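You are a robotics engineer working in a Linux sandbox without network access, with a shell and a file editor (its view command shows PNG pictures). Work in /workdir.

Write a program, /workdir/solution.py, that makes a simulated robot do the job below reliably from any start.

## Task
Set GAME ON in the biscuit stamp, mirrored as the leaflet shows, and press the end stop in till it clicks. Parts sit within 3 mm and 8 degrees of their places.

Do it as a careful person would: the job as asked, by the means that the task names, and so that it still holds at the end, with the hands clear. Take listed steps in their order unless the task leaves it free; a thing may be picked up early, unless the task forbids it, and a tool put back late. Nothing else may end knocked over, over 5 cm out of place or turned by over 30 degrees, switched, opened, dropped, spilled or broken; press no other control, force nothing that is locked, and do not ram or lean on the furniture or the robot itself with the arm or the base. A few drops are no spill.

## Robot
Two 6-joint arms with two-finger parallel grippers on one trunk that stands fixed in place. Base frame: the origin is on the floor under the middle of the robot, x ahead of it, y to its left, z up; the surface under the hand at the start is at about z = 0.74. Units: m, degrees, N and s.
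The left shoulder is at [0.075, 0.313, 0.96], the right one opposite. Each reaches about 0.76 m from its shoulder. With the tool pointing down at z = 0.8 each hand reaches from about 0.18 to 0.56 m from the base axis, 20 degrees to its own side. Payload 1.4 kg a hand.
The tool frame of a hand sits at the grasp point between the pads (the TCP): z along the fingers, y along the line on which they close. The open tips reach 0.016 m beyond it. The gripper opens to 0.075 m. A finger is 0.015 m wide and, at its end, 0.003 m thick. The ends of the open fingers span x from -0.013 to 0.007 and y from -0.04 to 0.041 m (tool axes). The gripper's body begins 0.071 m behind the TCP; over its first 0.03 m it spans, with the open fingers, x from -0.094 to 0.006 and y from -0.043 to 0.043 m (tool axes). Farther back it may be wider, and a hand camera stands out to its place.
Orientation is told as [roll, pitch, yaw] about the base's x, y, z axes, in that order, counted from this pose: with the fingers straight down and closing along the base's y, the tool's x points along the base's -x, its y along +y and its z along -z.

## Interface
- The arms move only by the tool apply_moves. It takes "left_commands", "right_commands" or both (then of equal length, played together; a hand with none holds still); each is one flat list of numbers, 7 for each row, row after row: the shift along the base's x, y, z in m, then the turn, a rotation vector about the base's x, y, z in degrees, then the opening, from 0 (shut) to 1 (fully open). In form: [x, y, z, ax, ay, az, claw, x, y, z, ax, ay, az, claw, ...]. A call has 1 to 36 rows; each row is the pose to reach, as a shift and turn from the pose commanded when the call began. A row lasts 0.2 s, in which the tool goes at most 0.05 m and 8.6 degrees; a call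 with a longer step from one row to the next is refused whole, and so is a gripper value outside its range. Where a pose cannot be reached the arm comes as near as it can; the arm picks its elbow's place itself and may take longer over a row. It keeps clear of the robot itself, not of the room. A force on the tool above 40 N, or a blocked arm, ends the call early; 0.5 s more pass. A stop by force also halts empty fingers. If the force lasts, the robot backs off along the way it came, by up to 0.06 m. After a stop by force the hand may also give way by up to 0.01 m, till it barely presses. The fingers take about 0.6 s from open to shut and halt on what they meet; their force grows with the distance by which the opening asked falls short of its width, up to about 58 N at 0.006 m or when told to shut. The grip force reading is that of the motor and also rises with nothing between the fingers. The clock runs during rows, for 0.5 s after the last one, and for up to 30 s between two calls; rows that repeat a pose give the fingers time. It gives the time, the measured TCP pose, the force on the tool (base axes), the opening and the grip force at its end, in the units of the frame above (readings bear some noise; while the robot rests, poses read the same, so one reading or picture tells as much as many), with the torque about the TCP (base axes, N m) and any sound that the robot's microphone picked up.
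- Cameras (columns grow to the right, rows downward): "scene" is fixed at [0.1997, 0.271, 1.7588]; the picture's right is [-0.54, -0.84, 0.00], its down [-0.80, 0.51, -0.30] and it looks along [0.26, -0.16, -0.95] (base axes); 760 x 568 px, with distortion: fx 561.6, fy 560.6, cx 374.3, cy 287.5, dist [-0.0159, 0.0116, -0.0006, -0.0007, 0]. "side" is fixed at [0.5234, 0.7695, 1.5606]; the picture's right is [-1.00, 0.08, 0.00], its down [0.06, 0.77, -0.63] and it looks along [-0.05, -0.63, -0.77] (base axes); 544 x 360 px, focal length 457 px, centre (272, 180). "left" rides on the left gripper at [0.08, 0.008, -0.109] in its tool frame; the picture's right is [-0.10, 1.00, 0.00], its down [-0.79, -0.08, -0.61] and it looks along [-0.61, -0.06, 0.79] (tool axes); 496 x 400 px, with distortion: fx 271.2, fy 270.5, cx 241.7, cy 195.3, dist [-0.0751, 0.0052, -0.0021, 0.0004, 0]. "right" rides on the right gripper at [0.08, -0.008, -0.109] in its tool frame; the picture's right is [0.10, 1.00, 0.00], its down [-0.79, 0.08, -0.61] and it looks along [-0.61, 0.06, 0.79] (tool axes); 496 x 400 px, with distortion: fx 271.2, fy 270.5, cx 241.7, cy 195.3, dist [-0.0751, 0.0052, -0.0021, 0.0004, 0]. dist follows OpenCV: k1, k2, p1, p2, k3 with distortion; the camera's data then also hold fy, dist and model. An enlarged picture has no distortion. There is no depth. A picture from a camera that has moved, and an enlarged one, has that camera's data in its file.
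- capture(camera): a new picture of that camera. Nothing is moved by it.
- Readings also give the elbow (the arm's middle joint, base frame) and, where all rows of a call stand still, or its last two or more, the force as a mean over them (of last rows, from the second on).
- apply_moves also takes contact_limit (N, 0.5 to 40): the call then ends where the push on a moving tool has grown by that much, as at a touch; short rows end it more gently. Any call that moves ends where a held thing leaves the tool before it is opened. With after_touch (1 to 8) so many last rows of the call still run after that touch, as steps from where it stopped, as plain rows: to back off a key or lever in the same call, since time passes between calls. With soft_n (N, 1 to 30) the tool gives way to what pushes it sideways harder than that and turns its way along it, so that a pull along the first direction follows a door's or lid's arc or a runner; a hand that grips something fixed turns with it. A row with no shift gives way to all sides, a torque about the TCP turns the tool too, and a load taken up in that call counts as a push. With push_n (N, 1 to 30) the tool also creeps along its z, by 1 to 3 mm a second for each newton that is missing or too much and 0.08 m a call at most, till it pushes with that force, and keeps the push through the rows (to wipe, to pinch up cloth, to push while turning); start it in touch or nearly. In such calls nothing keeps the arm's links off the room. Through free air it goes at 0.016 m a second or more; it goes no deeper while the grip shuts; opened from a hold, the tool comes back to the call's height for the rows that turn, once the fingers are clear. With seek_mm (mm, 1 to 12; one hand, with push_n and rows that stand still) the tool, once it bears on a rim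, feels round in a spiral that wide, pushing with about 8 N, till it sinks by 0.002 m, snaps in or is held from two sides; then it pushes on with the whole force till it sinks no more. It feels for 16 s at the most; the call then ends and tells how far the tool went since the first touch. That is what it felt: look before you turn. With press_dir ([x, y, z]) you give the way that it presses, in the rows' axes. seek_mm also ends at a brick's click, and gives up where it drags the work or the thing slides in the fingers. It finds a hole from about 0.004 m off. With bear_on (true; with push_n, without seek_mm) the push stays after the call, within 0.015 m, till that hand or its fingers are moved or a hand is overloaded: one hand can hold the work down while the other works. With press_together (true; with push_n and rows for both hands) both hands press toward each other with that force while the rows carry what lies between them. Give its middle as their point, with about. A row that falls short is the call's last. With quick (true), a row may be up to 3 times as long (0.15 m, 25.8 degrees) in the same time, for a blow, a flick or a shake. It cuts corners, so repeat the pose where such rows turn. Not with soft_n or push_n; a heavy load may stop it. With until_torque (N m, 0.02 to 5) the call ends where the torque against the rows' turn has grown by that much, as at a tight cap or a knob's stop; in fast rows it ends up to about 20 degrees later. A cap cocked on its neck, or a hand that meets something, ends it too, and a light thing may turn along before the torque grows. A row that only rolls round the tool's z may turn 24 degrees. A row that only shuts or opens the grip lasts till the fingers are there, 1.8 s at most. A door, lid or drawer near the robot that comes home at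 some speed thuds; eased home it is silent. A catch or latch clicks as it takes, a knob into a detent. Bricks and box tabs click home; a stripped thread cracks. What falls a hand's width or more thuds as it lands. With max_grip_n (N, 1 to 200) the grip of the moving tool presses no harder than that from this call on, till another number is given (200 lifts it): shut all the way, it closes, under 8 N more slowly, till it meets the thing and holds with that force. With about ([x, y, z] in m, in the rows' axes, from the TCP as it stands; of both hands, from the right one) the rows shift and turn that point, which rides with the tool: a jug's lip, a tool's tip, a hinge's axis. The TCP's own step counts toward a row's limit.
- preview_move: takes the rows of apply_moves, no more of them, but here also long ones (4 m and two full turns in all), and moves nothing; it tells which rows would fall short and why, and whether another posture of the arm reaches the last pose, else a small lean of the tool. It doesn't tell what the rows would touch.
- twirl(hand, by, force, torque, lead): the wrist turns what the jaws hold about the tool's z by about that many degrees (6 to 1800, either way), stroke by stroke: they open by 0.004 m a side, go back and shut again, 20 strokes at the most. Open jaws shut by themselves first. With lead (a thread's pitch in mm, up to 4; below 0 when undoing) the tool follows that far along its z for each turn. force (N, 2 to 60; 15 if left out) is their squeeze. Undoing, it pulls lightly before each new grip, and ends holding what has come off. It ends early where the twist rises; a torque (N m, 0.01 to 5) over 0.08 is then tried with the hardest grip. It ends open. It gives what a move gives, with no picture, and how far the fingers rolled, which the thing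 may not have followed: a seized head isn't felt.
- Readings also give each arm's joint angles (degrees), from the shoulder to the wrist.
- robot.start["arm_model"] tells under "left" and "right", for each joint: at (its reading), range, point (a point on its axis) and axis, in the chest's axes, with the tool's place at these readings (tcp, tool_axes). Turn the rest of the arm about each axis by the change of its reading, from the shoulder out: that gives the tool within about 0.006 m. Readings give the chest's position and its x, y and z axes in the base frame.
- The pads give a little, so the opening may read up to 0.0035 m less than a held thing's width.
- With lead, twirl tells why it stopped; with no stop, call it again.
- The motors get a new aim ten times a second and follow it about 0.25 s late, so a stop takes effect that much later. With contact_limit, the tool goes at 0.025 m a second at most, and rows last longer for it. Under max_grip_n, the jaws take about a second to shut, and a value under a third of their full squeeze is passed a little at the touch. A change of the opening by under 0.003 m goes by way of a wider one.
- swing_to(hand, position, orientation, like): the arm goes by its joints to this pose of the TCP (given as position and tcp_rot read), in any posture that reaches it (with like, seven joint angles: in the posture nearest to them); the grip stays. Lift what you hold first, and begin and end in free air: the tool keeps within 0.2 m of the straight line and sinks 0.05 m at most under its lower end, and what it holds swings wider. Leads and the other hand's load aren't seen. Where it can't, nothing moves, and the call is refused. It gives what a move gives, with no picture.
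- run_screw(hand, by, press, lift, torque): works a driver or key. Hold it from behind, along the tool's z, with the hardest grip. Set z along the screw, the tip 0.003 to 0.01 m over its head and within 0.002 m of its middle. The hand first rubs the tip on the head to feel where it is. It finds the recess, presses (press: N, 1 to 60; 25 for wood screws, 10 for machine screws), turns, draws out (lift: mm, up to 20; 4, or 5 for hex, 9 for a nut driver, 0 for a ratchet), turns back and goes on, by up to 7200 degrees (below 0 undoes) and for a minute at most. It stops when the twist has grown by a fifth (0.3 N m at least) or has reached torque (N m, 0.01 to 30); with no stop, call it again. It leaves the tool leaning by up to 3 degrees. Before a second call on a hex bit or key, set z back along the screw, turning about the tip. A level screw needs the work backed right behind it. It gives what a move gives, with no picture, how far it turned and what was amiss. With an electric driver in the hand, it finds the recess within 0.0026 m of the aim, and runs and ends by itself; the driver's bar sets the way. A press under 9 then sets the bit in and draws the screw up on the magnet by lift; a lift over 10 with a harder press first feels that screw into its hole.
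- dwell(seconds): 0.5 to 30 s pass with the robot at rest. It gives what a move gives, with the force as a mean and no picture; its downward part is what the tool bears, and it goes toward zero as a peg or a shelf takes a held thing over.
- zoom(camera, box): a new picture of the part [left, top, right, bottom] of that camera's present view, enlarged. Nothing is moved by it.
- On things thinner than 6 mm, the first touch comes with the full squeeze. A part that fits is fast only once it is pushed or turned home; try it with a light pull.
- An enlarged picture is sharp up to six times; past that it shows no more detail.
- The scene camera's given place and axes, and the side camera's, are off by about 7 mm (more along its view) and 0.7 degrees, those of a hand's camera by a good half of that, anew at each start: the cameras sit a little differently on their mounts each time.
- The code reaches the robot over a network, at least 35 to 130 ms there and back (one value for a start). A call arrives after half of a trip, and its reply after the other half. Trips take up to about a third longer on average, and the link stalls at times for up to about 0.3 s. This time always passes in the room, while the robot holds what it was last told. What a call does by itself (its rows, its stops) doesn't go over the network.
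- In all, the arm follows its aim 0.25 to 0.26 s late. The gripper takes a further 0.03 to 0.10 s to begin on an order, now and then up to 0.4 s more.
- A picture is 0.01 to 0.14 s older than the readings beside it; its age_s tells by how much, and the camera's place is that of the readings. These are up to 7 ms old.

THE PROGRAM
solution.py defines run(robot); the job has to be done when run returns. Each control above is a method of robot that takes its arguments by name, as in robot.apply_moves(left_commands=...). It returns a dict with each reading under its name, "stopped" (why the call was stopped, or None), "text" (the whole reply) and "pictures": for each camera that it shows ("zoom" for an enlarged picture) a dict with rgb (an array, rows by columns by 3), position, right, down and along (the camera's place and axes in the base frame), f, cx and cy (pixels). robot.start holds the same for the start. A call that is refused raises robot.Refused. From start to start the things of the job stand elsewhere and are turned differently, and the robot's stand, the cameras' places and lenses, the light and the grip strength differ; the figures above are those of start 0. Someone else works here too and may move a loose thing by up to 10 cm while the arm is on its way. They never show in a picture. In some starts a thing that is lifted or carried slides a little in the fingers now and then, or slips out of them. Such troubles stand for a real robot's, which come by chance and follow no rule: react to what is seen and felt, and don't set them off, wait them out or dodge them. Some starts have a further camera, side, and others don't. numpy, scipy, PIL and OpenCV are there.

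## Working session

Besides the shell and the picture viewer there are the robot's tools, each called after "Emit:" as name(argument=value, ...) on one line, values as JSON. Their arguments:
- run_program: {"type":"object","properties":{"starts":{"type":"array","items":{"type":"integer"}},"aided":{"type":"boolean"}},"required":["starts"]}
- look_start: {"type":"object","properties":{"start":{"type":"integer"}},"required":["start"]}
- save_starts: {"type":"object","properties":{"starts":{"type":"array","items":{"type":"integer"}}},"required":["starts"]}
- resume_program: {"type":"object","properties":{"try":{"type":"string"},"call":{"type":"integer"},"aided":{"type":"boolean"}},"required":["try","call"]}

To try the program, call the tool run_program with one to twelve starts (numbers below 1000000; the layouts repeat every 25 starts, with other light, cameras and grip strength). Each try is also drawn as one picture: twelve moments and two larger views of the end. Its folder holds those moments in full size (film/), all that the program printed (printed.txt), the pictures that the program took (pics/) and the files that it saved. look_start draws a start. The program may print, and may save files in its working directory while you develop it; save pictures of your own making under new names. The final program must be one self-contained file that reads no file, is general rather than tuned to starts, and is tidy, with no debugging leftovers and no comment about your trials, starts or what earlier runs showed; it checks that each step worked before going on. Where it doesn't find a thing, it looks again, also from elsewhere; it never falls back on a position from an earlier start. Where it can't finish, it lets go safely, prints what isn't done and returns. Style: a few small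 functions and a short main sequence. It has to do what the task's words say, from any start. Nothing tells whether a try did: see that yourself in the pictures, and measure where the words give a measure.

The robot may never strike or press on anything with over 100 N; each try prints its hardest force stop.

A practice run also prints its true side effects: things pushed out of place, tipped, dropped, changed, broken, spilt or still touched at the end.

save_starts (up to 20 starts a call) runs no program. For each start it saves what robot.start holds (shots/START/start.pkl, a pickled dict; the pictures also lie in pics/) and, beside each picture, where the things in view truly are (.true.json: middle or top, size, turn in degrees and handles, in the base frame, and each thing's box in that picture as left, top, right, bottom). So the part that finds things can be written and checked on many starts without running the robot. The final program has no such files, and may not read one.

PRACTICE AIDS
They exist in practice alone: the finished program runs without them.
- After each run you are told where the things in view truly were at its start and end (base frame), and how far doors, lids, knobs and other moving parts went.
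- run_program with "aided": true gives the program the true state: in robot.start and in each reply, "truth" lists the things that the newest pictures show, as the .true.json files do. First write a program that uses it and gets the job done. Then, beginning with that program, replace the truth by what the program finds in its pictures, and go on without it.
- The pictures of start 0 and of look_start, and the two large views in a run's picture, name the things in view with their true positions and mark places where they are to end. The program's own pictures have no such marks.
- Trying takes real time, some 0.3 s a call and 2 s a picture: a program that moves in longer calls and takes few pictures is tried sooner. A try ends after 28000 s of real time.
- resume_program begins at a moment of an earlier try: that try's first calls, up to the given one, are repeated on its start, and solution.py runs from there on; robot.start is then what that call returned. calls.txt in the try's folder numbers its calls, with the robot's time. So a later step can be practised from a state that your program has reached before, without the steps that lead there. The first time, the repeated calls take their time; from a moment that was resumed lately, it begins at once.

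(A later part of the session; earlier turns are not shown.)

View /workdir/runs/002_start0/film.png

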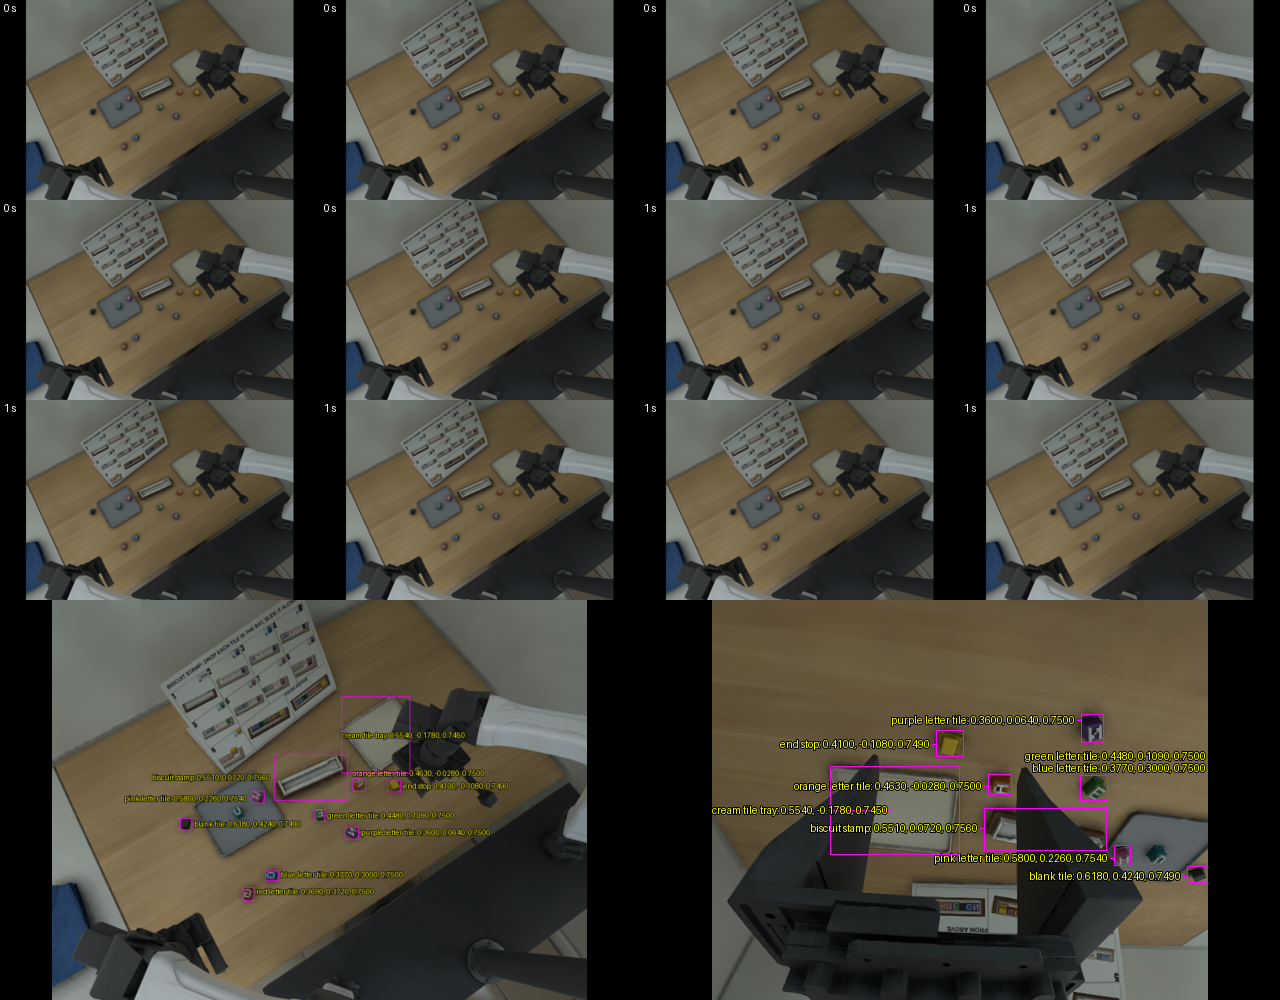

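View /workdir/runs/002_start0/pics/001_zoom.png

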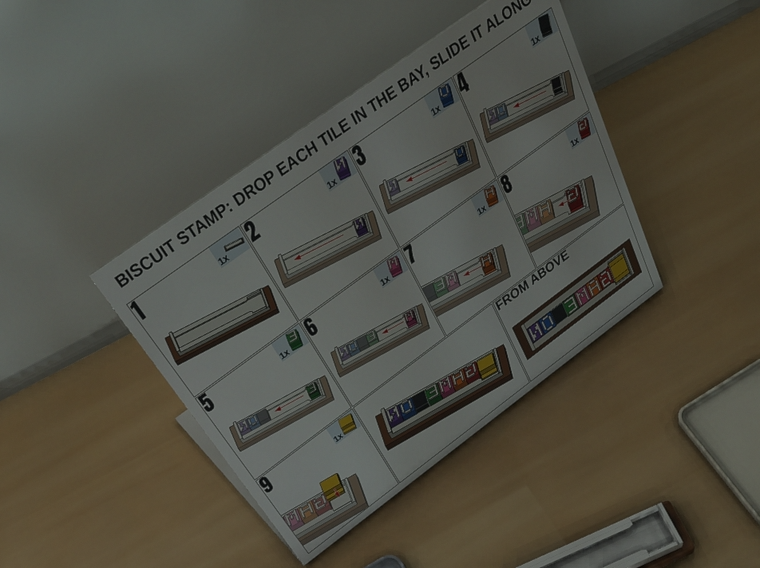

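View /workdir/runs/002_start0/pics/004_zoom.png

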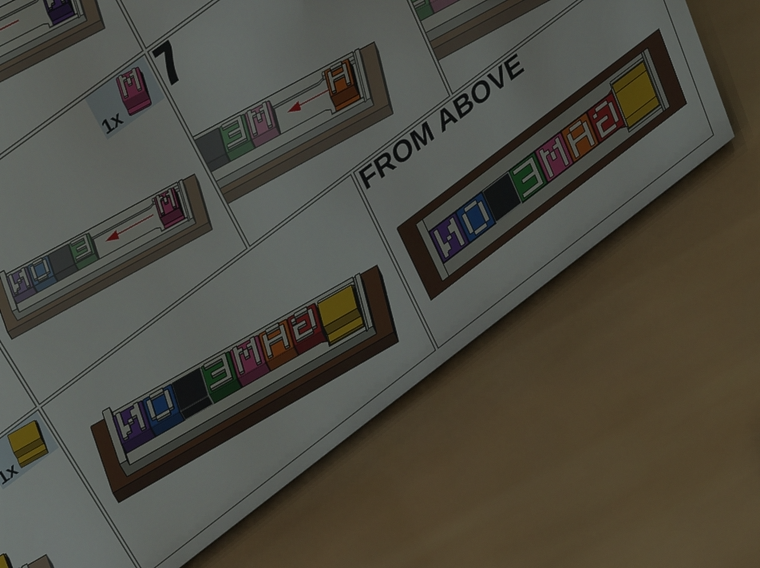

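View /workdir/runs/002_start0/pics/005_zoom.png

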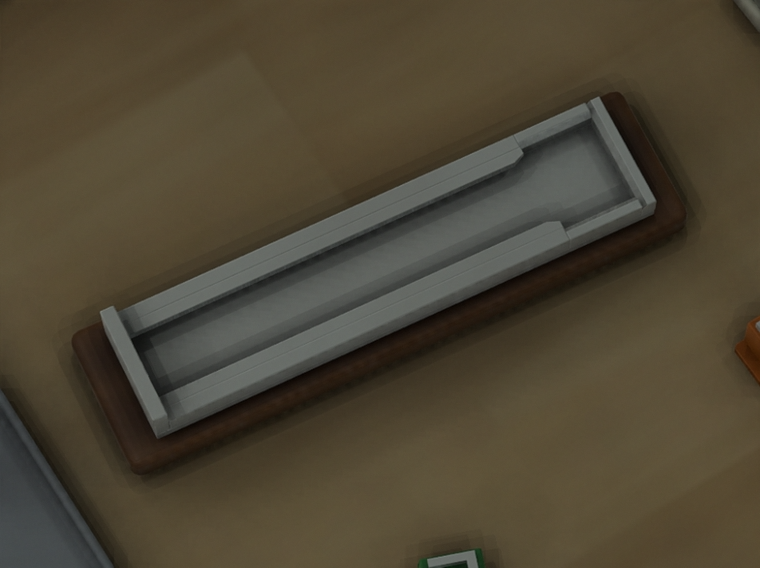

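View /workdir/runs/002_start0/pics/007_zoom.png

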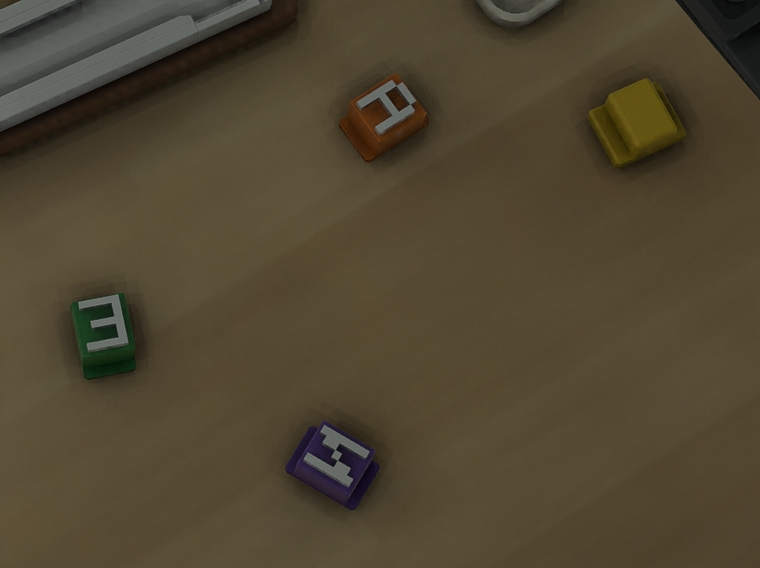

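View /workdir/runs/002_start0/pics/009_zoom.png

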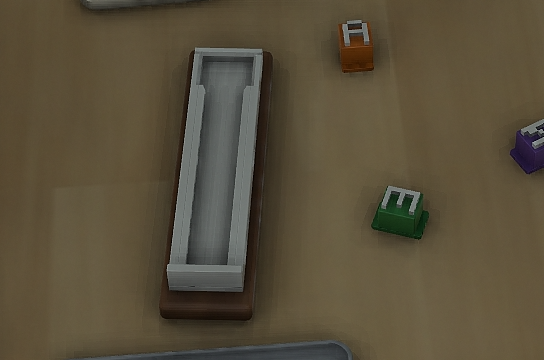

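```bash
cd /workdir; cat > m1.py <<'EOF'
import cv2, numpy as np, json, pickle
ims=[]
for s in range(12):
    d=pickle.load(open(f'shots/{s}/start.pkl','rb'))
    im=d['pictures']['scene']['rgb']
    print(s, im.shape, list(d['pictures']), d['pictures']['scene']['position'], d['pictures']['scene']['f'], d['left_position'], d['right_position'], d['chest position'], d['chest axes'][0])
    ims.append(cv2.resize(im[...,::-1],(640,478)))
    seen={}
    for c in d['pictures']:
        for t in json.load(open(f'shots/{s}/pics/000_{c}.true.json'))['things']:
            seen[t['name']]=t
    for n,t in seen.items(): print('    ',n,t['centre'],t['yaw'],t['size'] if 'tray' in n or 'stamp' in n else '')
cv2.imwrite('pics/m1.png',np.vstack([np.hstack(ims[i:i+3]) for i in (0,3)]))
cv2.imwrite('pics/m2.png',np.vstack([np.hstack(ims[i:i+3]) for i in (6,9)]))
EOF
python3 m1.py
```

```text
0 (568, 760, 3) ['scene', 'right', 'left', 'side'] [0.1997 0.271  1.7588] 561.6 [0.235, 0.4906, 1.0227] [0.316, -0.1066, 0.9605] [0.0001, 0.0002, 0.96] [1.0, 0.0004, 0.0]
     biscuit stamp [0.551, 0.072, 0.756] -96.0 [0.2, 0.052, 0.032]
     purple letter tile [0.36, 0.064, 0.75] -64.0 
     blue letter tile [0.377, 0.3, 0.75] -41.0 
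     blank tile [0.618, 0.424, 0.749] 49.0 
     green letter tile [0.448, 0.109, 0.75] -111.0 
     pink letter tile [0.58, 0.226, 0.754] 119.0 
     orange letter tile [0.463, -0.028, 0.75] -179.0 
     red letter tile [0.369, 0.372, 0.75] -130.0 
     end stop [0.41, -0.108, 0.749] 172.0 
     brown letter tile [0.521, -0.23, 0.754] -96.0 
     cream tile tray [0.554, -0.178, 0.745] -88.0 [0.19, 0.17, 0.01]
1 (568, 760, 3) ['scene', 'right', 'left', 'side'] [ 0.0971 -0.1898  2.1214] 753.0 [0.268, 0.4521, 0.9583] [0.253, -0.0977, 1.0176] [0.0001, -0.0001, 0.96] [1.0, 0.0004, 0.0]
     biscuit stamp [0.408, 0.091, 0.756] -180.0 [0.2, 0.052, 0.032]
     purple letter tile [0.547, -0.309, 0.75] 43.0 
     blue letter tile [0.451, 0.232, 0.75] 162.0 
     blank tile [0.617, 0.29, 0.753] 133.0 
     green letter tile [0.544, -0.056, 0.75] -107.0 
     pink letter tile [0.352, 0.157, 0.75] 152.0 
     orange letter tile [0.415, -0.18, 0.75] -68.0 
     red letter tile [0.528, 0.226, 0.754] 156.0 
     end stop [0.672, -0.304, 0.749] -84.0 
     teal letter tile [0.555, 0.3, 0.754] -90.0 
     grey tile tray [0.555, 0.3, 0.745] -90.0 [0.19, 0.17, 0.01]
     brown letter tile [0.519, -0.22, 0.754] -98.0 
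     cream tile tray [0.555, -0.17, 0.745] -90.0 [0.19, 0.17, 0.01]
2 (568, 760, 3) ['scene', 'right', 'left', 'side'] [0.0924 0.2261 1.6886] 753.0 [0.2654, 0.4586, 0.9576] [0.3046, -0.1377, 0.9992] [0.0, 0.0001, 0.9599] [1.0, 0.0004, 0.0]
     biscuit stamp [0.446, 0.098, 0.756] -2.0 [0.2, 0.052, 0.032]
     purple letter tile [0.456, -0.037, 0.75] -157.0 
     blue letter tile [0.539, -0.022, 0.75] 27.0 
     blank tile [0.571, 0.175, 0.749] -38.0 
     green letter tile [0.473, 0.019, 0.75] -138.0 
     pink letter tile [0.621, 0.362, 0.75] -157.0 
     orange letter tile [0.405, -0.099, 0.75] 90.0 
     red letter tile [0.351, 0.295, 0.75] 0.0 
     end stop [0.44, -0.149, 0.753] 9.0 
     brown letter tile [0.469, -0.22, 0.754] -98.0 
     cream tile tray [0.505, -0.17, 0.745] -90.0 [0.19, 0.17, 0.01]
     teal letter tile [0.5, 0.306, 0.754] -93.0 
     grey tile tray [0.5, 0.306, 0.745] -93.0 [0.19, 0.17, 0.01]
3 (568, 760, 3) ['scene', 'right', 'left', 'side'] [ 0.5885 -0.055   1.7608] 654.4 [0.3053, 0.1308, 0.96] [0.3108, -0.1161, 0.9608] [0.0001, -0.0002, 0.9601] [1.0, 0.0, 0.0]
     biscuit stamp [0.496, -0.004, 0.756] -95.0 [0.2, 0.052, 0.032]
     purple letter tile [0.647, -0.26, 0.75] 135.0 
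     blue letter tile [0.482, 0.191, 0.754] -43.0 
     blank tile [0.423, 0.108, 0.749] 82.0 
     green letter tile [0.566, -0.014, 0.75] -174.0 
     pink letter tile [0.409, -0.047, 0.75] 6.0 
     orange letter tile [0.467, -0.226, 0.754] 67.0 
     red letter tile [0.488, 0.318, 0.754] 89.0 
     end stop [0.393, 0.01, 0.749] -178.0 
     teal letter tile [0.485, 0.252, 0.754] -87.0 
     brown letter tile [0.468, -0.271, 0.754] -96.0 
     cream tile tray [0.502, -0.22, 0.745] -88.0 [0.19, 0.17, 0.01]
     grey tile tray [0.485, 0.252, 0.745] -87.0 [0.19, 0.17, 0.01]
     stamp leaflet [0.729, 0.108, 0.873] -89.0 [0.42, 0.193, 0.265]
4 (568, 760, 3) ['scene', 'right', 'left', 'side'] [0.5163 0.0938 1.7026] 658.9 [0.2638, 0.0614, 0.9897] [0.35, -0.271, 0.9607] [0.0, 0.0, 0.9599] [1.0, 0.0, 0.0]
     biscuit stamp [0.46, -0.051, 0.756] -93.0 [0.2, 0.052, 0.032]
     purple letter tile [0.543, -0.128, 0.75] -87.0 
     blue letter tile [0.377, -0.109, 0.75] 97.0 
     blank tile [0.456, 0.24, 0.753] -30.0 
     green letter tile [0.593, -0.107, 0.75] -106.0 
     pink letter tile [0.45, 0.084, 0.75] 173.0 
     orange letter tile [0.369, 0.005, 0.75] 9.0 
     red letter tile [0.371, 0.196, 0.75] 52.0 
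     end stop [0.463, -0.248, 0.753] -64.0 
     brown letter tile [0.469, -0.32, 0.754] -98.0 
     cream tile tray [0.505, -0.27, 0.745] -90.0 [0.19, 0.17, 0.01]
     teal letter tile [0.511, 0.212, 0.754] -91.0 
     grey tile tray [0.511, 0.212, 0.745] -91.0 [0.19, 0.17, 0.01]
5 (568, 760, 3) ['scene', 'right', 'left', 'side'] [0.2799 0.179  1.763 ] 674.3 [0.3153, 0.1128, 0.9615] [0.244, -0.4862, 1.0085] [0.0, -0.0001, 0.9601] [1.0, 0.0, 0.0]
     biscuit stamp [0.48, -0.058, 0.756] 177.0 [0.2, 0.052, 0.032]
     purple letter tile [0.592, -0.293, 0.754] 142.0 
     blue letter tile [0.334, 0.238, 0.75] -4.0 
     blank tile [0.574, 0.237, 0.753] -95.0 
     green letter tile [0.659, 0.012, 0.75] -155.0 
     pink letter tile [0.599, 0.04, 0.75] -176.0 
     orange letter tile [0.535, -0.265, 0.754] 51.0 
     red letter tile [0.452, 0.309, 0.75] 159.0 
     end stop [0.613, -0.242, 0.753] -166.0 
     teal letter tile [0.555, 0.2, 0.754] -90.0 
     grey tile tray [0.555, 0.2, 0.745] -90.0 [0.19, 0.17, 0.01]
     brown letter tile [0.521, -0.329, 0.754] -90.0 
6 (568, 760, 3) ['scene', 'right', 'left', 'side'] [ 0.534  -0.008   1.8435] 603.2 [0.2883, 0.4185, 0.9603] [0.3334, -0.2105, 0.9875] [0.0, -0.0, 0.96] [1.0, 0.0, 0.0]
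     biscuit stamp [0.491, -0.082, 0.756] 157.0 [0.2, 0.052, 0.032]
     purple letter tile [0.571, 0.03, 0.75] -172.0 
     blue letter tile [0.572, 0.203, 0.754] 7.0 
     blank tile [0.34, 0.163, 0.749] 23.0 
     green letter tile [0.453, -0.246, 0.754] -13.0 
     pink letter tile [0.447, 0.31, 0.75] 105.0 
     orange letter tile [0.47, -0.406, 0.75] 106.0 
     red letter tile [0.501, 0.016, 0.75] -157.0 
     end stop [0.387, 0.055, 0.749] 121.0 
     brown letter tile [0.469, -0.32, 0.754] -98.0 
     cream tile tray [0.505, -0.27, 0.745] -90.0 [0.19, 0.17, 0.01]
     teal letter tile [0.505, 0.2, 0.754] -90.0 
     grey tile tray [0.505, 0.2, 0.745] -90.0 [0.19, 0.17, 0.01]
     folded blue t-shirt [0.492, 0.721, 0.771] -89.0 
     folded navy t-shirt [0.495, 0.725, 0.75] -91.0 
     stamp leaflet [0.739, -0.123, 0.873] -82.0 [0.42, 0.193, 0.265]
7 (568, 760, 3) ['scene', 'right', 'left', 'side'] [0.3035 0.1161 1.7636] 613.9 [0.2628, 0.0771, 0.9864] [0.3293, -0.2157, 0.9609] [-0.0, -0.0002, 0.96] [1.0, 0.0, 0.0]
     biscuit stamp [0.556, -0.006, 0.756] -172.0 [0.2, 0.052, 0.032]
     purple letter tile [0.525, 0.178, 0.75] -22.0 
     blue letter tile [0.393, 0.246, 0.75] -158.0 
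     blank tile [0.623, 0.152, 0.749] -114.0 
     green letter tile [0.564, -0.299, 0.75] -3.0 
     pink letter tile [0.416, 0.363, 0.75] 149.0 
     orange letter tile [0.422, -0.082, 0.75] -1.0 
     red letter tile [0.438, 0.287, 0.75] 169.0 
     end stop [0.564, -0.105, 0.753] -133.0 
     brown letter tile [0.519, -0.22, 0.754] -98.0 
     cream tile tray [0.555, -0.17, 0.745] -90.0 [0.19, 0.17, 0.01]
     teal letter tile [0.557, 0.31, 0.754] -90.0 
     grey tile tray [0.557, 0.31, 0.745] -90.0 [0.19, 0.17, 0.01]
8 (568, 760, 3) ['scene', 'right', 'left', 'side'] [ 0.6468 -0.0953  1.762 ] 592.1 [0.3473, 0.1918, 0.9611] [0.3106, -0.1159, 0.9617] [-0.0, -0.0001, 0.96] [1.0, 0.0, 0.0]
     biscuit stamp [0.362, 0.077, 0.756] -24.0 [0.2, 0.052, 0.032]
     purple letter tile [0.408, -0.022, 0.75] -14.0 
     blue letter tile [0.554, 0.438, 0.75] -170.0 
     blank tile [0.596, 0.303, 0.753] 165.0 
     green letter tile [0.524, -0.302, 0.75] -176.0 
     pink letter tile [0.378, 0.405, 0.75] 6.0 
     orange letter tile [0.58, 0.008, 0.75] 36.0 
     red letter tile [0.454, 0.438, 0.75] 141.0 
     end stop [0.536, 0.115, 0.749] 167.0 
     brown letter tile [0.469, -0.22, 0.754] -98.0 
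     teal letter tile [0.529, 0.296, 0.754] -95.0 
     cream tile tray [0.505, -0.17, 0.745] -90.0 [0.19, 0.17, 0.01]
     grey tile tray [0.529, 0.296, 0.745] -95.0 [0.19, 0.17, 0.01]
     stamp leaflet [0.762, 0.099, 0.873] -97.0 [0.42, 0.193, 0.265]
9 (568, 760, 3) ['scene', 'right', 'left', 'side'] [0.4561 0.0122 1.845 ] 569.7 [0.289, 0.1697, 1.0055] [0.2839, -0.4253, 0.9956] [0.0, -0.0001, 0.96] [1.0, 0.0004, 0.0]
     biscuit stamp [0.493, 0.106, 0.756] -88.0 [0.2, 0.052, 0.032]
     purple letter tile [0.59, -0.244, 0.75] 133.0 
     blue letter tile [0.359, 0.411, 0.75] 156.0 
     blank tile [0.614, 0.142, 0.749] 0.0 
     green letter tile [0.494, -0.053, 0.754] -170.0 
     pink letter tile [0.601, 0.084, 0.75] -99.0 
     orange letter tile [0.606, -0.106, 0.75] -172.0 
     red letter tile [0.339, 0.223, 0.75] -137.0 
     end stop [0.413, 0.015, 0.749] -75.0 
     teal letter tile [0.503, 0.367, 0.754] -86.0 
     grey tile tray [0.503, 0.367, 0.745] -86.0 [0.19, 0.17, 0.01]
     brown letter tile [0.469, -0.17, 0.754] -98.0 
     cream tile tray [0.505, -0.12, 0.745] -90.0 [0.19, 0.17, 0.01]
10 (568, 760, 3) ['scene', 'right', 'left', 'side'] [0.4584 0.0667 1.7977] 508.1 [0.3219, 0.0949, 0.9613] [0.2795, -0.1821, 1.0172] [-0.0, -0.0002, 0.9602] [1.0, 0.0, 0.0]
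     biscuit stamp [0.374, 0.003, 0.756] 161.0 [0.2, 0.052, 0.032]
     purple letter tile [0.453, -0.218, 0.754] 98.0 
     blue letter tile [0.584, 0.063, 0.75] 139.0 
     blank tile [0.421, 0.384, 0.749] -155.0 
     green letter tile [0.517, -0.342, 0.75] 167.0 
     pink letter tile [0.53, 0.046, 0.75] 90.0 
     orange letter tile [0.511, -0.18, 0.754] 167.0 
     red letter tile [0.372, 0.282, 0.75] -45.0 
     end stop [0.381, -0.109, 0.749] -88.0 
     teal letter tile [0.506, 0.241, 0.754] -88.0 
     grey tile tray [0.506, 0.241, 0.745] -88.0 [0.19, 0.17, 0.01]
     brown letter tile [0.475, -0.265, 0.754] -98.0 
     cream tile tray [0.511, -0.215, 0.745] -90.0 [0.19, 0.17, 0.01]
11 (568, 760, 3) ['scene', 'right', 'left', 'side'] [0.5482 0.6627 1.3401] 683.4 [0.3214, 0.0813, 0.9628] [0.3269, -0.2199, 0.961] [-0.0, -0.0001, 0.9599] [1.0, 0.0, 0.0]
     biscuit stamp [0.436, -0.046, 0.756] -177.0 [0.2, 0.052, 0.032]
     purple letter tile [0.495, -0.411, 0.75] -12.0 
     blue letter tile [0.494, 0.079, 0.75] -110.0 
     blank tile [0.312, 0.137, 0.749] -87.0 
     green letter tile [0.356, -0.213, 0.75] 175.0 
     pink letter tile [0.315, 0.023, 0.75] -94.0 
     orange letter tile [0.579, -0.017, 0.75] -42.0 
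     red letter tile [0.493, 0.275, 0.754] 66.0 
     end stop [0.552, -0.283, 0.753] 119.0 
     brown letter tile [0.469, -0.32, 0.754] -98.0 
     cream tile tray [0.505, -0.27, 0.745] -90.0 [0.19, 0.17, 0.01]
     teal letter tile [0.509, 0.208, 0.754] -87.0 
     grey tile tray [0.509, 0.208, 0.745] -87.0 [0.19, 0.17, 0.01]
     stamp leaflet [0.739, -0.122, 0.873] -93.0 [0.42, 0.193, 0.265]
```

View /workdir/pics/m1.png

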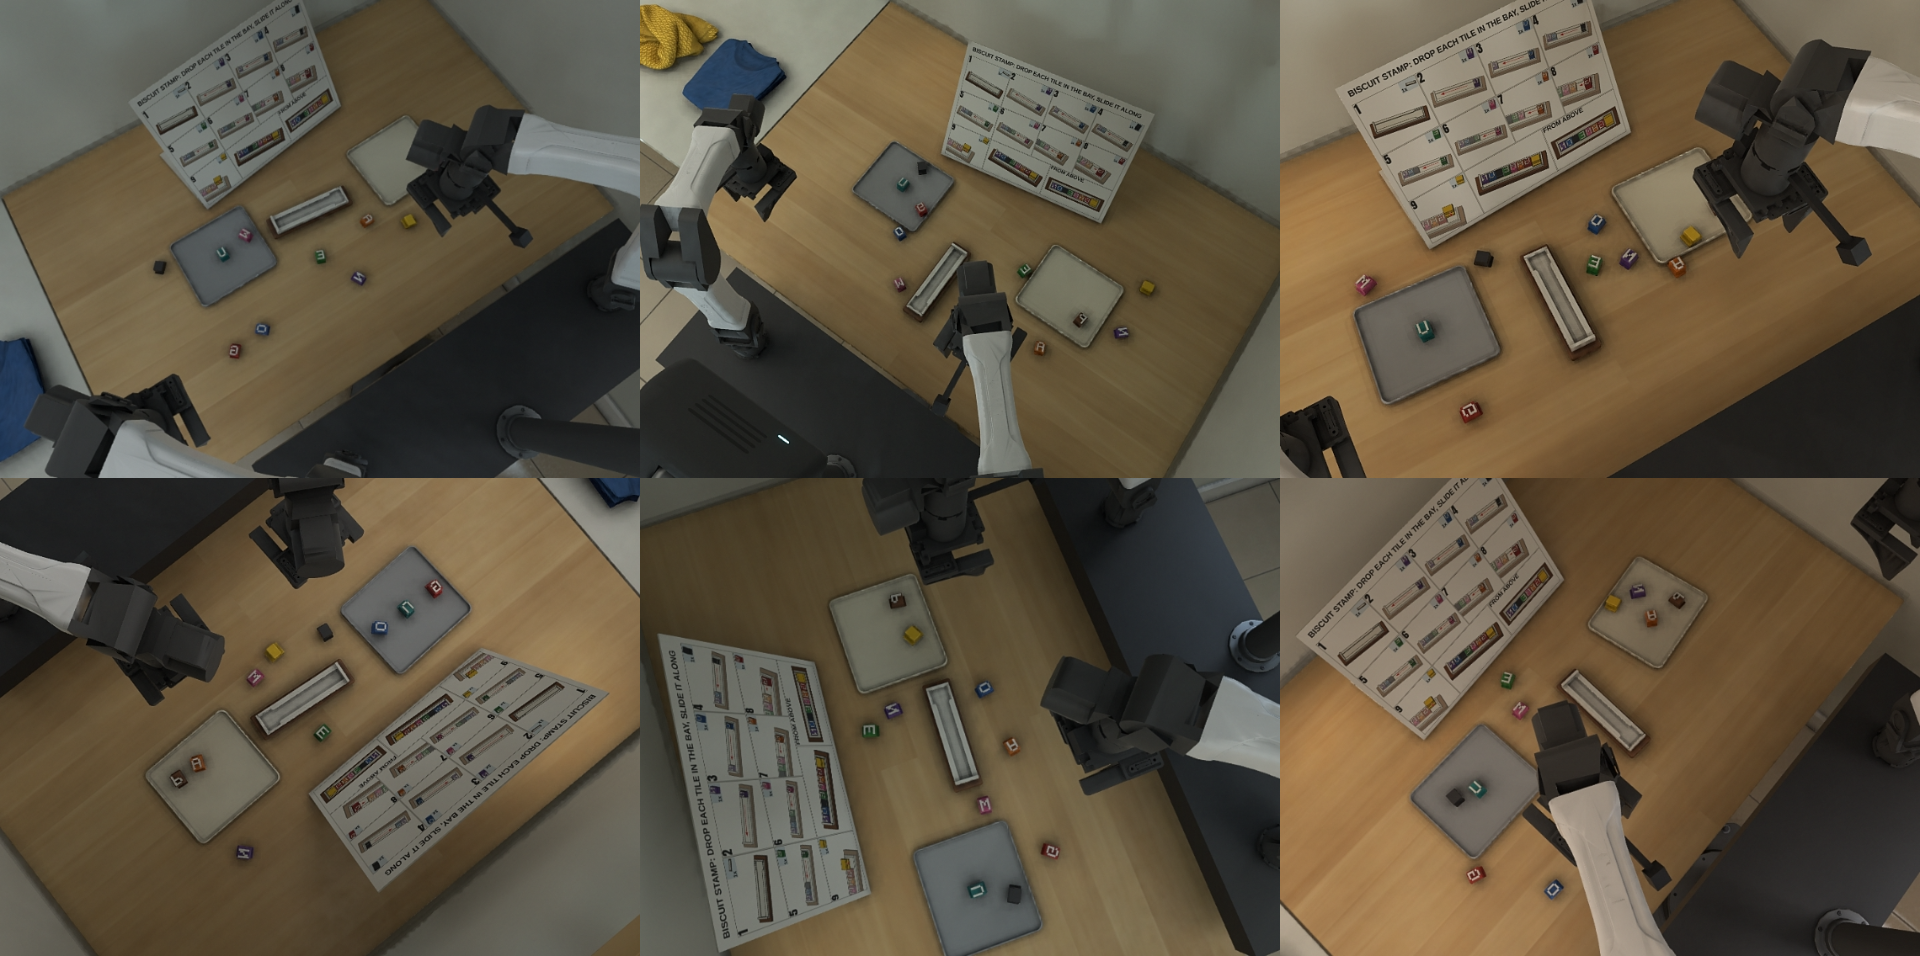

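View /workdir/pics/m2.png

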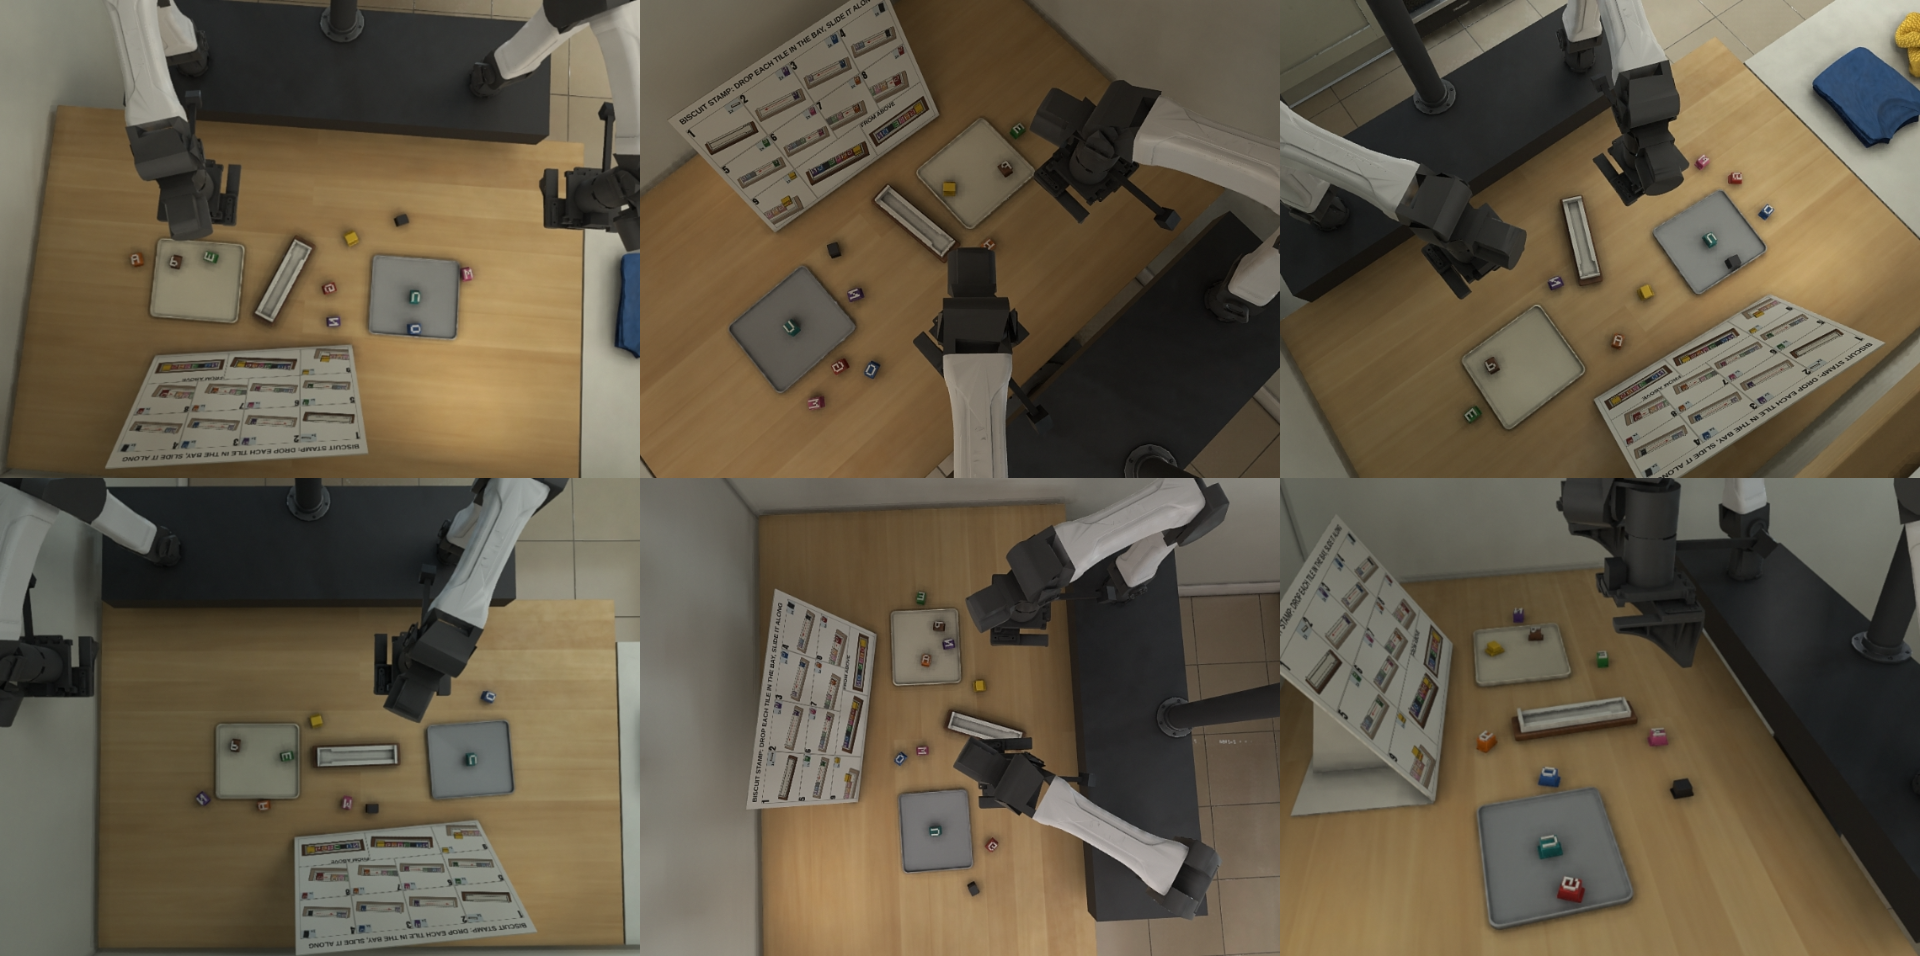

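```bash
cd /workdir; cat > solution.py <<'EOF'
import pickle, numpy as np
def proj(p,X):
    d=np.array(X)-p['position']
    z=d@p['along']
    return np.array([p['cx']+p['f']*(d@p['right'])/z, p['cy']+p['f']*(d@p['down'])/z])
def run(robot):
    out=[]
    for t in robot.start['truth']:
        if 'tray' in t['name'] or 'shirt' in t['name'] or 'leaflet' in t['name']: continue
        for cam in ('scene','side'):
            if cam=='side' and 'stamp' not in t['name']: continue
            p=robot.start['pictures'][cam]
            h,w=p['rgb'].shape[:2]
            u,v=proj(p,t['centre'])
            k=6 if 'stamp' not in t['name'] else 5
            box=[int(u-w/2/k),int(v-h/2/k),int(u+w/2/k),int(v+h/2/k)]
            try: r=robot.zoom(camera=cam,box=box)
            except robot.Refused as e:
                print(e); continue
            out.append((t,cam,r['pictures']['zoom']))
    pickle.dump(out,open('zooms.pkl','wb'))
EOF
```

```text
(no output)
```

Emit:
run_program(starts=[3,11,2], aided=true)

```text
start 3: the program ran to its end; ended at 2 s after 12 calls; force stops 0; side effects: none; picture: runs/003_start3/film.png
truly, at the start (base frame, m): biscuit stamp middle [0.496, -0.004, 0.756], turned -95.0 degrees; purple letter tile middle [0.647, -0.26, 0.75], turned 135.0 degrees; blue letter tile middle [0.482, 0.191, 0.754], turned -43.0 degrees; blank tile middle [0.423, 0.108, 0.749], turned 82.0 degrees; green letter tile middle [0.566, -0.014, 0.75], turned -174.0 degrees; pink letter tile middle [0.409, -0.047, 0.75], turned 6.0 degrees; orange letter tile middle [0.467, -0.226, 0.754], turned 67.0 degrees; red letter tile middle [0.488, 0.318, 0.754], turned 89.0 degrees; end stop middle [0.393, 0.01, 0.749], turned -178.0 degrees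; teal letter tile middle [0.485, 0.252, 0.754], turned -87.0 degrees; brown letter tile middle [0.468, -0.271, 0.754], turned -96.0 degrees; cream tile tray middle [0.502, -0.22, 0.745], turned -88.0 degrees; grey tile tray middle [0.485, 0.252, 0.745], turned -87.0 degrees; stamp leaflet middle [0.729, 0.108, 0.873], turned -89.0 degrees
truly, at the end (base frame, m): biscuit stamp middle [0.496, -0.004, 0.756], turned -95.0 degrees; purple letter tile middle [0.647, -0.26, 0.75], turned 135.0 degrees; blue letter tile middle [0.482, 0.191, 0.754], turned -43.0 degrees; blank tile middle [0.423, 0.108, 0.749], turned 82.0 degrees; green letter tile middle [0.566, -0.014, 0.75], turned -174.0 degrees; pink letter tile middle [0.409, -0.047, 0.75], turned 6.0 degrees; orange letter tile middle [0.467, -0.226, 0.754], turned 67.0 degrees; red letter tile middle [0.488, 0.318, 0.754], turned 89.0 degrees; end stop middle [0.393, 0.01, 0.749], turned -178.0 degrees; teal letter tile middle [0.485, 0.252, 0.754], turned -87.0 degrees; brown letter tile middle [0.468, -0.271, 0.754], turned -96.0 degrees; cream tile tray middle [0.502, -0.22, 0.745], turned -88.0 degrees; grey tile tray middle [0.485, 0.252, 0.745], turned -87.0 degrees; stamp leaflet middle [0.729, 0.108, 0.873], turned -89.0 degrees

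start 11: the program ran to its end; ended at 2 s after 12 calls; force stops 0; side effects: none; picture: runs/003_start11/film.png
truly, at the start (base frame, m): biscuit stamp middle [0.436, -0.046, 0.756], turned -177.0 degrees; purple letter tile middle [0.495, -0.411, 0.75], turned -12.0 degrees; blue letter tile middle [0.494, 0.079, 0.75], turned -110.0 degrees; blank tile middle [0.312, 0.137, 0.749], turned -87.0 degrees; green letter tile middle [0.356, -0.213, 0.75], turned 175.0 degrees; pink letter tile middle [0.315, 0.023, 0.75], turned -94.0 degrees; orange letter tile middle [0.579, -0.017, 0.75], turned -42.0 degrees; red letter tile middle [0.493, 0.275, 0.754], turned 66.0 degrees; end stop middle [0.552, -0.283, 0.753], turned 119.0 degrees; brown letter tile middle [0.469, -0.32, 0.754], turned -98.0 degrees; cream tile tray middle [0.505, -0.27, 0.745], turned -90.0 degrees; teal letter tile middle [0.509, 0.208, 0.754], turned -87.0 degrees; grey tile tray middle [0.509, 0.208, 0.745], turned -87.0 degrees; stamp leaflet middle [0.739, -0.122, 0.873], turned -93.0 degrees
truly, at the end (base frame, m): biscuit stamp middle [0.436, -0.046, 0.756], turned -177.0 degrees; purple letter tile middle [0.495, -0.411, 0.75], turned -12.0 degrees; blue letter tile middle [0.494, 0.079, 0.75], turned -110.0 degrees; blank tile middle [0.312, 0.137, 0.749], turned -87.0 degrees; green letter tile middle [0.356, -0.213, 0.75], turned 175.0 degrees; pink letter tile middle [0.315, 0.023, 0.75], turned -94.0 degrees; orange letter tile middle [0.579, -0.017, 0.75], turned -42.0 degrees; red letter tile middle [0.493, 0.275, 0.754], turned 66.0 degrees; end stop middle [0.552, -0.283, 0.753], turned 119.0 degrees; brown letter tile middle [0.469, -0.32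, 0.754], turned -98.0 degrees; cream tile tray middle [0.505, -0.27, 0.745], turned -90.0 degrees; teal letter tile middle [0.509, 0.208, 0.754], turned -87.0 degrees; grey tile tray middle [0.509, 0.208, 0.745], turned -87.0 degrees; stamp leaflet middle [0.739, -0.122, 0.873], turned -93.0 degrees

start 2: the program ran to its end; ended at 2 s after 12 calls; force stops 0; side effects: none; picture: runs/003_start2/film.png
truly, at the start (base frame, m): biscuit stamp middle [0.446, 0.098, 0.756], turned -2.0 degrees; purple letter tile middle [0.456, -0.037, 0.75], turned -157.0 degrees; blue letter tile middle [0.539, -0.022, 0.75], turned 27.0 degrees; blank tile middle [0.571, 0.175, 0.749], turned -38.0 degrees; green letter tile middle [0.473, 0.019, 0.75], turned -138.0 degrees; pink letter tile middle [0.621, 0.362, 0.75], turned -157.0 degrees; orange letter tile middle [0.405, -0.099, 0.75], turned 90.0 degrees; red letter tile middle [0.351, 0.295, 0.75], turned 0.0 degrees; end stop middle [0.44, -0.149, 0.753], turned 9.0 degrees; brown letter tile middle [0.469, -0.22, 0.754], turned -98.0 degrees; cream tile tray middle [0.505, -0.17, 0.745], turned -90.0 degrees; teal letter tile middle [0.5, 0.306, 0.754], turned -93.0 degrees; grey tile tray middle [0.5, 0.306, 0.745], turned -93.0 degrees
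truly, at the end (base frame, m): biscuit stamp middle [0.446, 0.098, 0.756], turned -2.0 degrees; purple letter tile middle [0.456, -0.037, 0.75], turned -157.0 degrees; blue letter tile middle [0.539, -0.022, 0.75], turned 27.0 degrees; blank tile middle [0.571, 0.175, 0.749], turned -38.0 degrees; green letter tile middle [0.473, 0.019, 0.75], turned -138.0 degrees; pink letter tile middle [0.621, 0.362, 0.75], turned -157.0 degrees; orange letter tile middle [0.405, -0.099, 0.75], turned 90.0 degrees; red letter tile middle [0.351, 0.295, 0.75], turned 0.0 degrees; end stop middle [0.44, -0.149, 0.753], turned 9.0 degrees; brown letter tile middle [0.469, -0.22, 0.754], turned -98.0 degrees; cream tile tray middle [0.505, -0.17, 0.745], turned -90.0 degrees; teal letter tile middle [0.5, 0.306, 0.754], turned -93.0 degrees; grey tile tray middle [0.5, 0.306, 0.745], turned -93.0 degrees
```

```bash
cd /workdir; ls runs/003_start3; cat > m2.py <<'EOF'
import cv2, numpy as np, pickle
def br(im): 
    return np.clip(im.astype(float)*(230/np.percentile(im,99.7)),0,255).astype(np.uint8)
rows=[]
for s in (3,11):
    Z=pickle.load(open(f'runs/003_start{s}/zooms.pkl','rb'))
    ims=[]
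    for t,c,p in Z:
        im=br(p['rgb'][...,::-1])
        if 'stamp' in t['name']:
            cv2.imwrite(f'pics/stamp_{s}_{c}.png',cv2.resize(im,None,fx=2,fy=2,interpolation=cv2.INTER_CUBIC))
        else:
            h,w=im.shape[:2]; r=110 if s==3 else 130
            ims.append(cv2.resize(im[h//2-r:h//2+r,w//2-r:w//2+r],(360,360),interpolation=cv2.INTER_CUBIC))
    while len(ims)<10: ims.append(ims[0]*0)
    rows+= [np.hstack(ims[:5]),np.hstack(ims[5:10])]
cv2.imwrite('pics/tiles.png',np.vstack(rows))
EOF
python3 m2.py
```

```text
calls.txt
film
film.png
pics
printed.txt
solution.py
zooms.pkl
```

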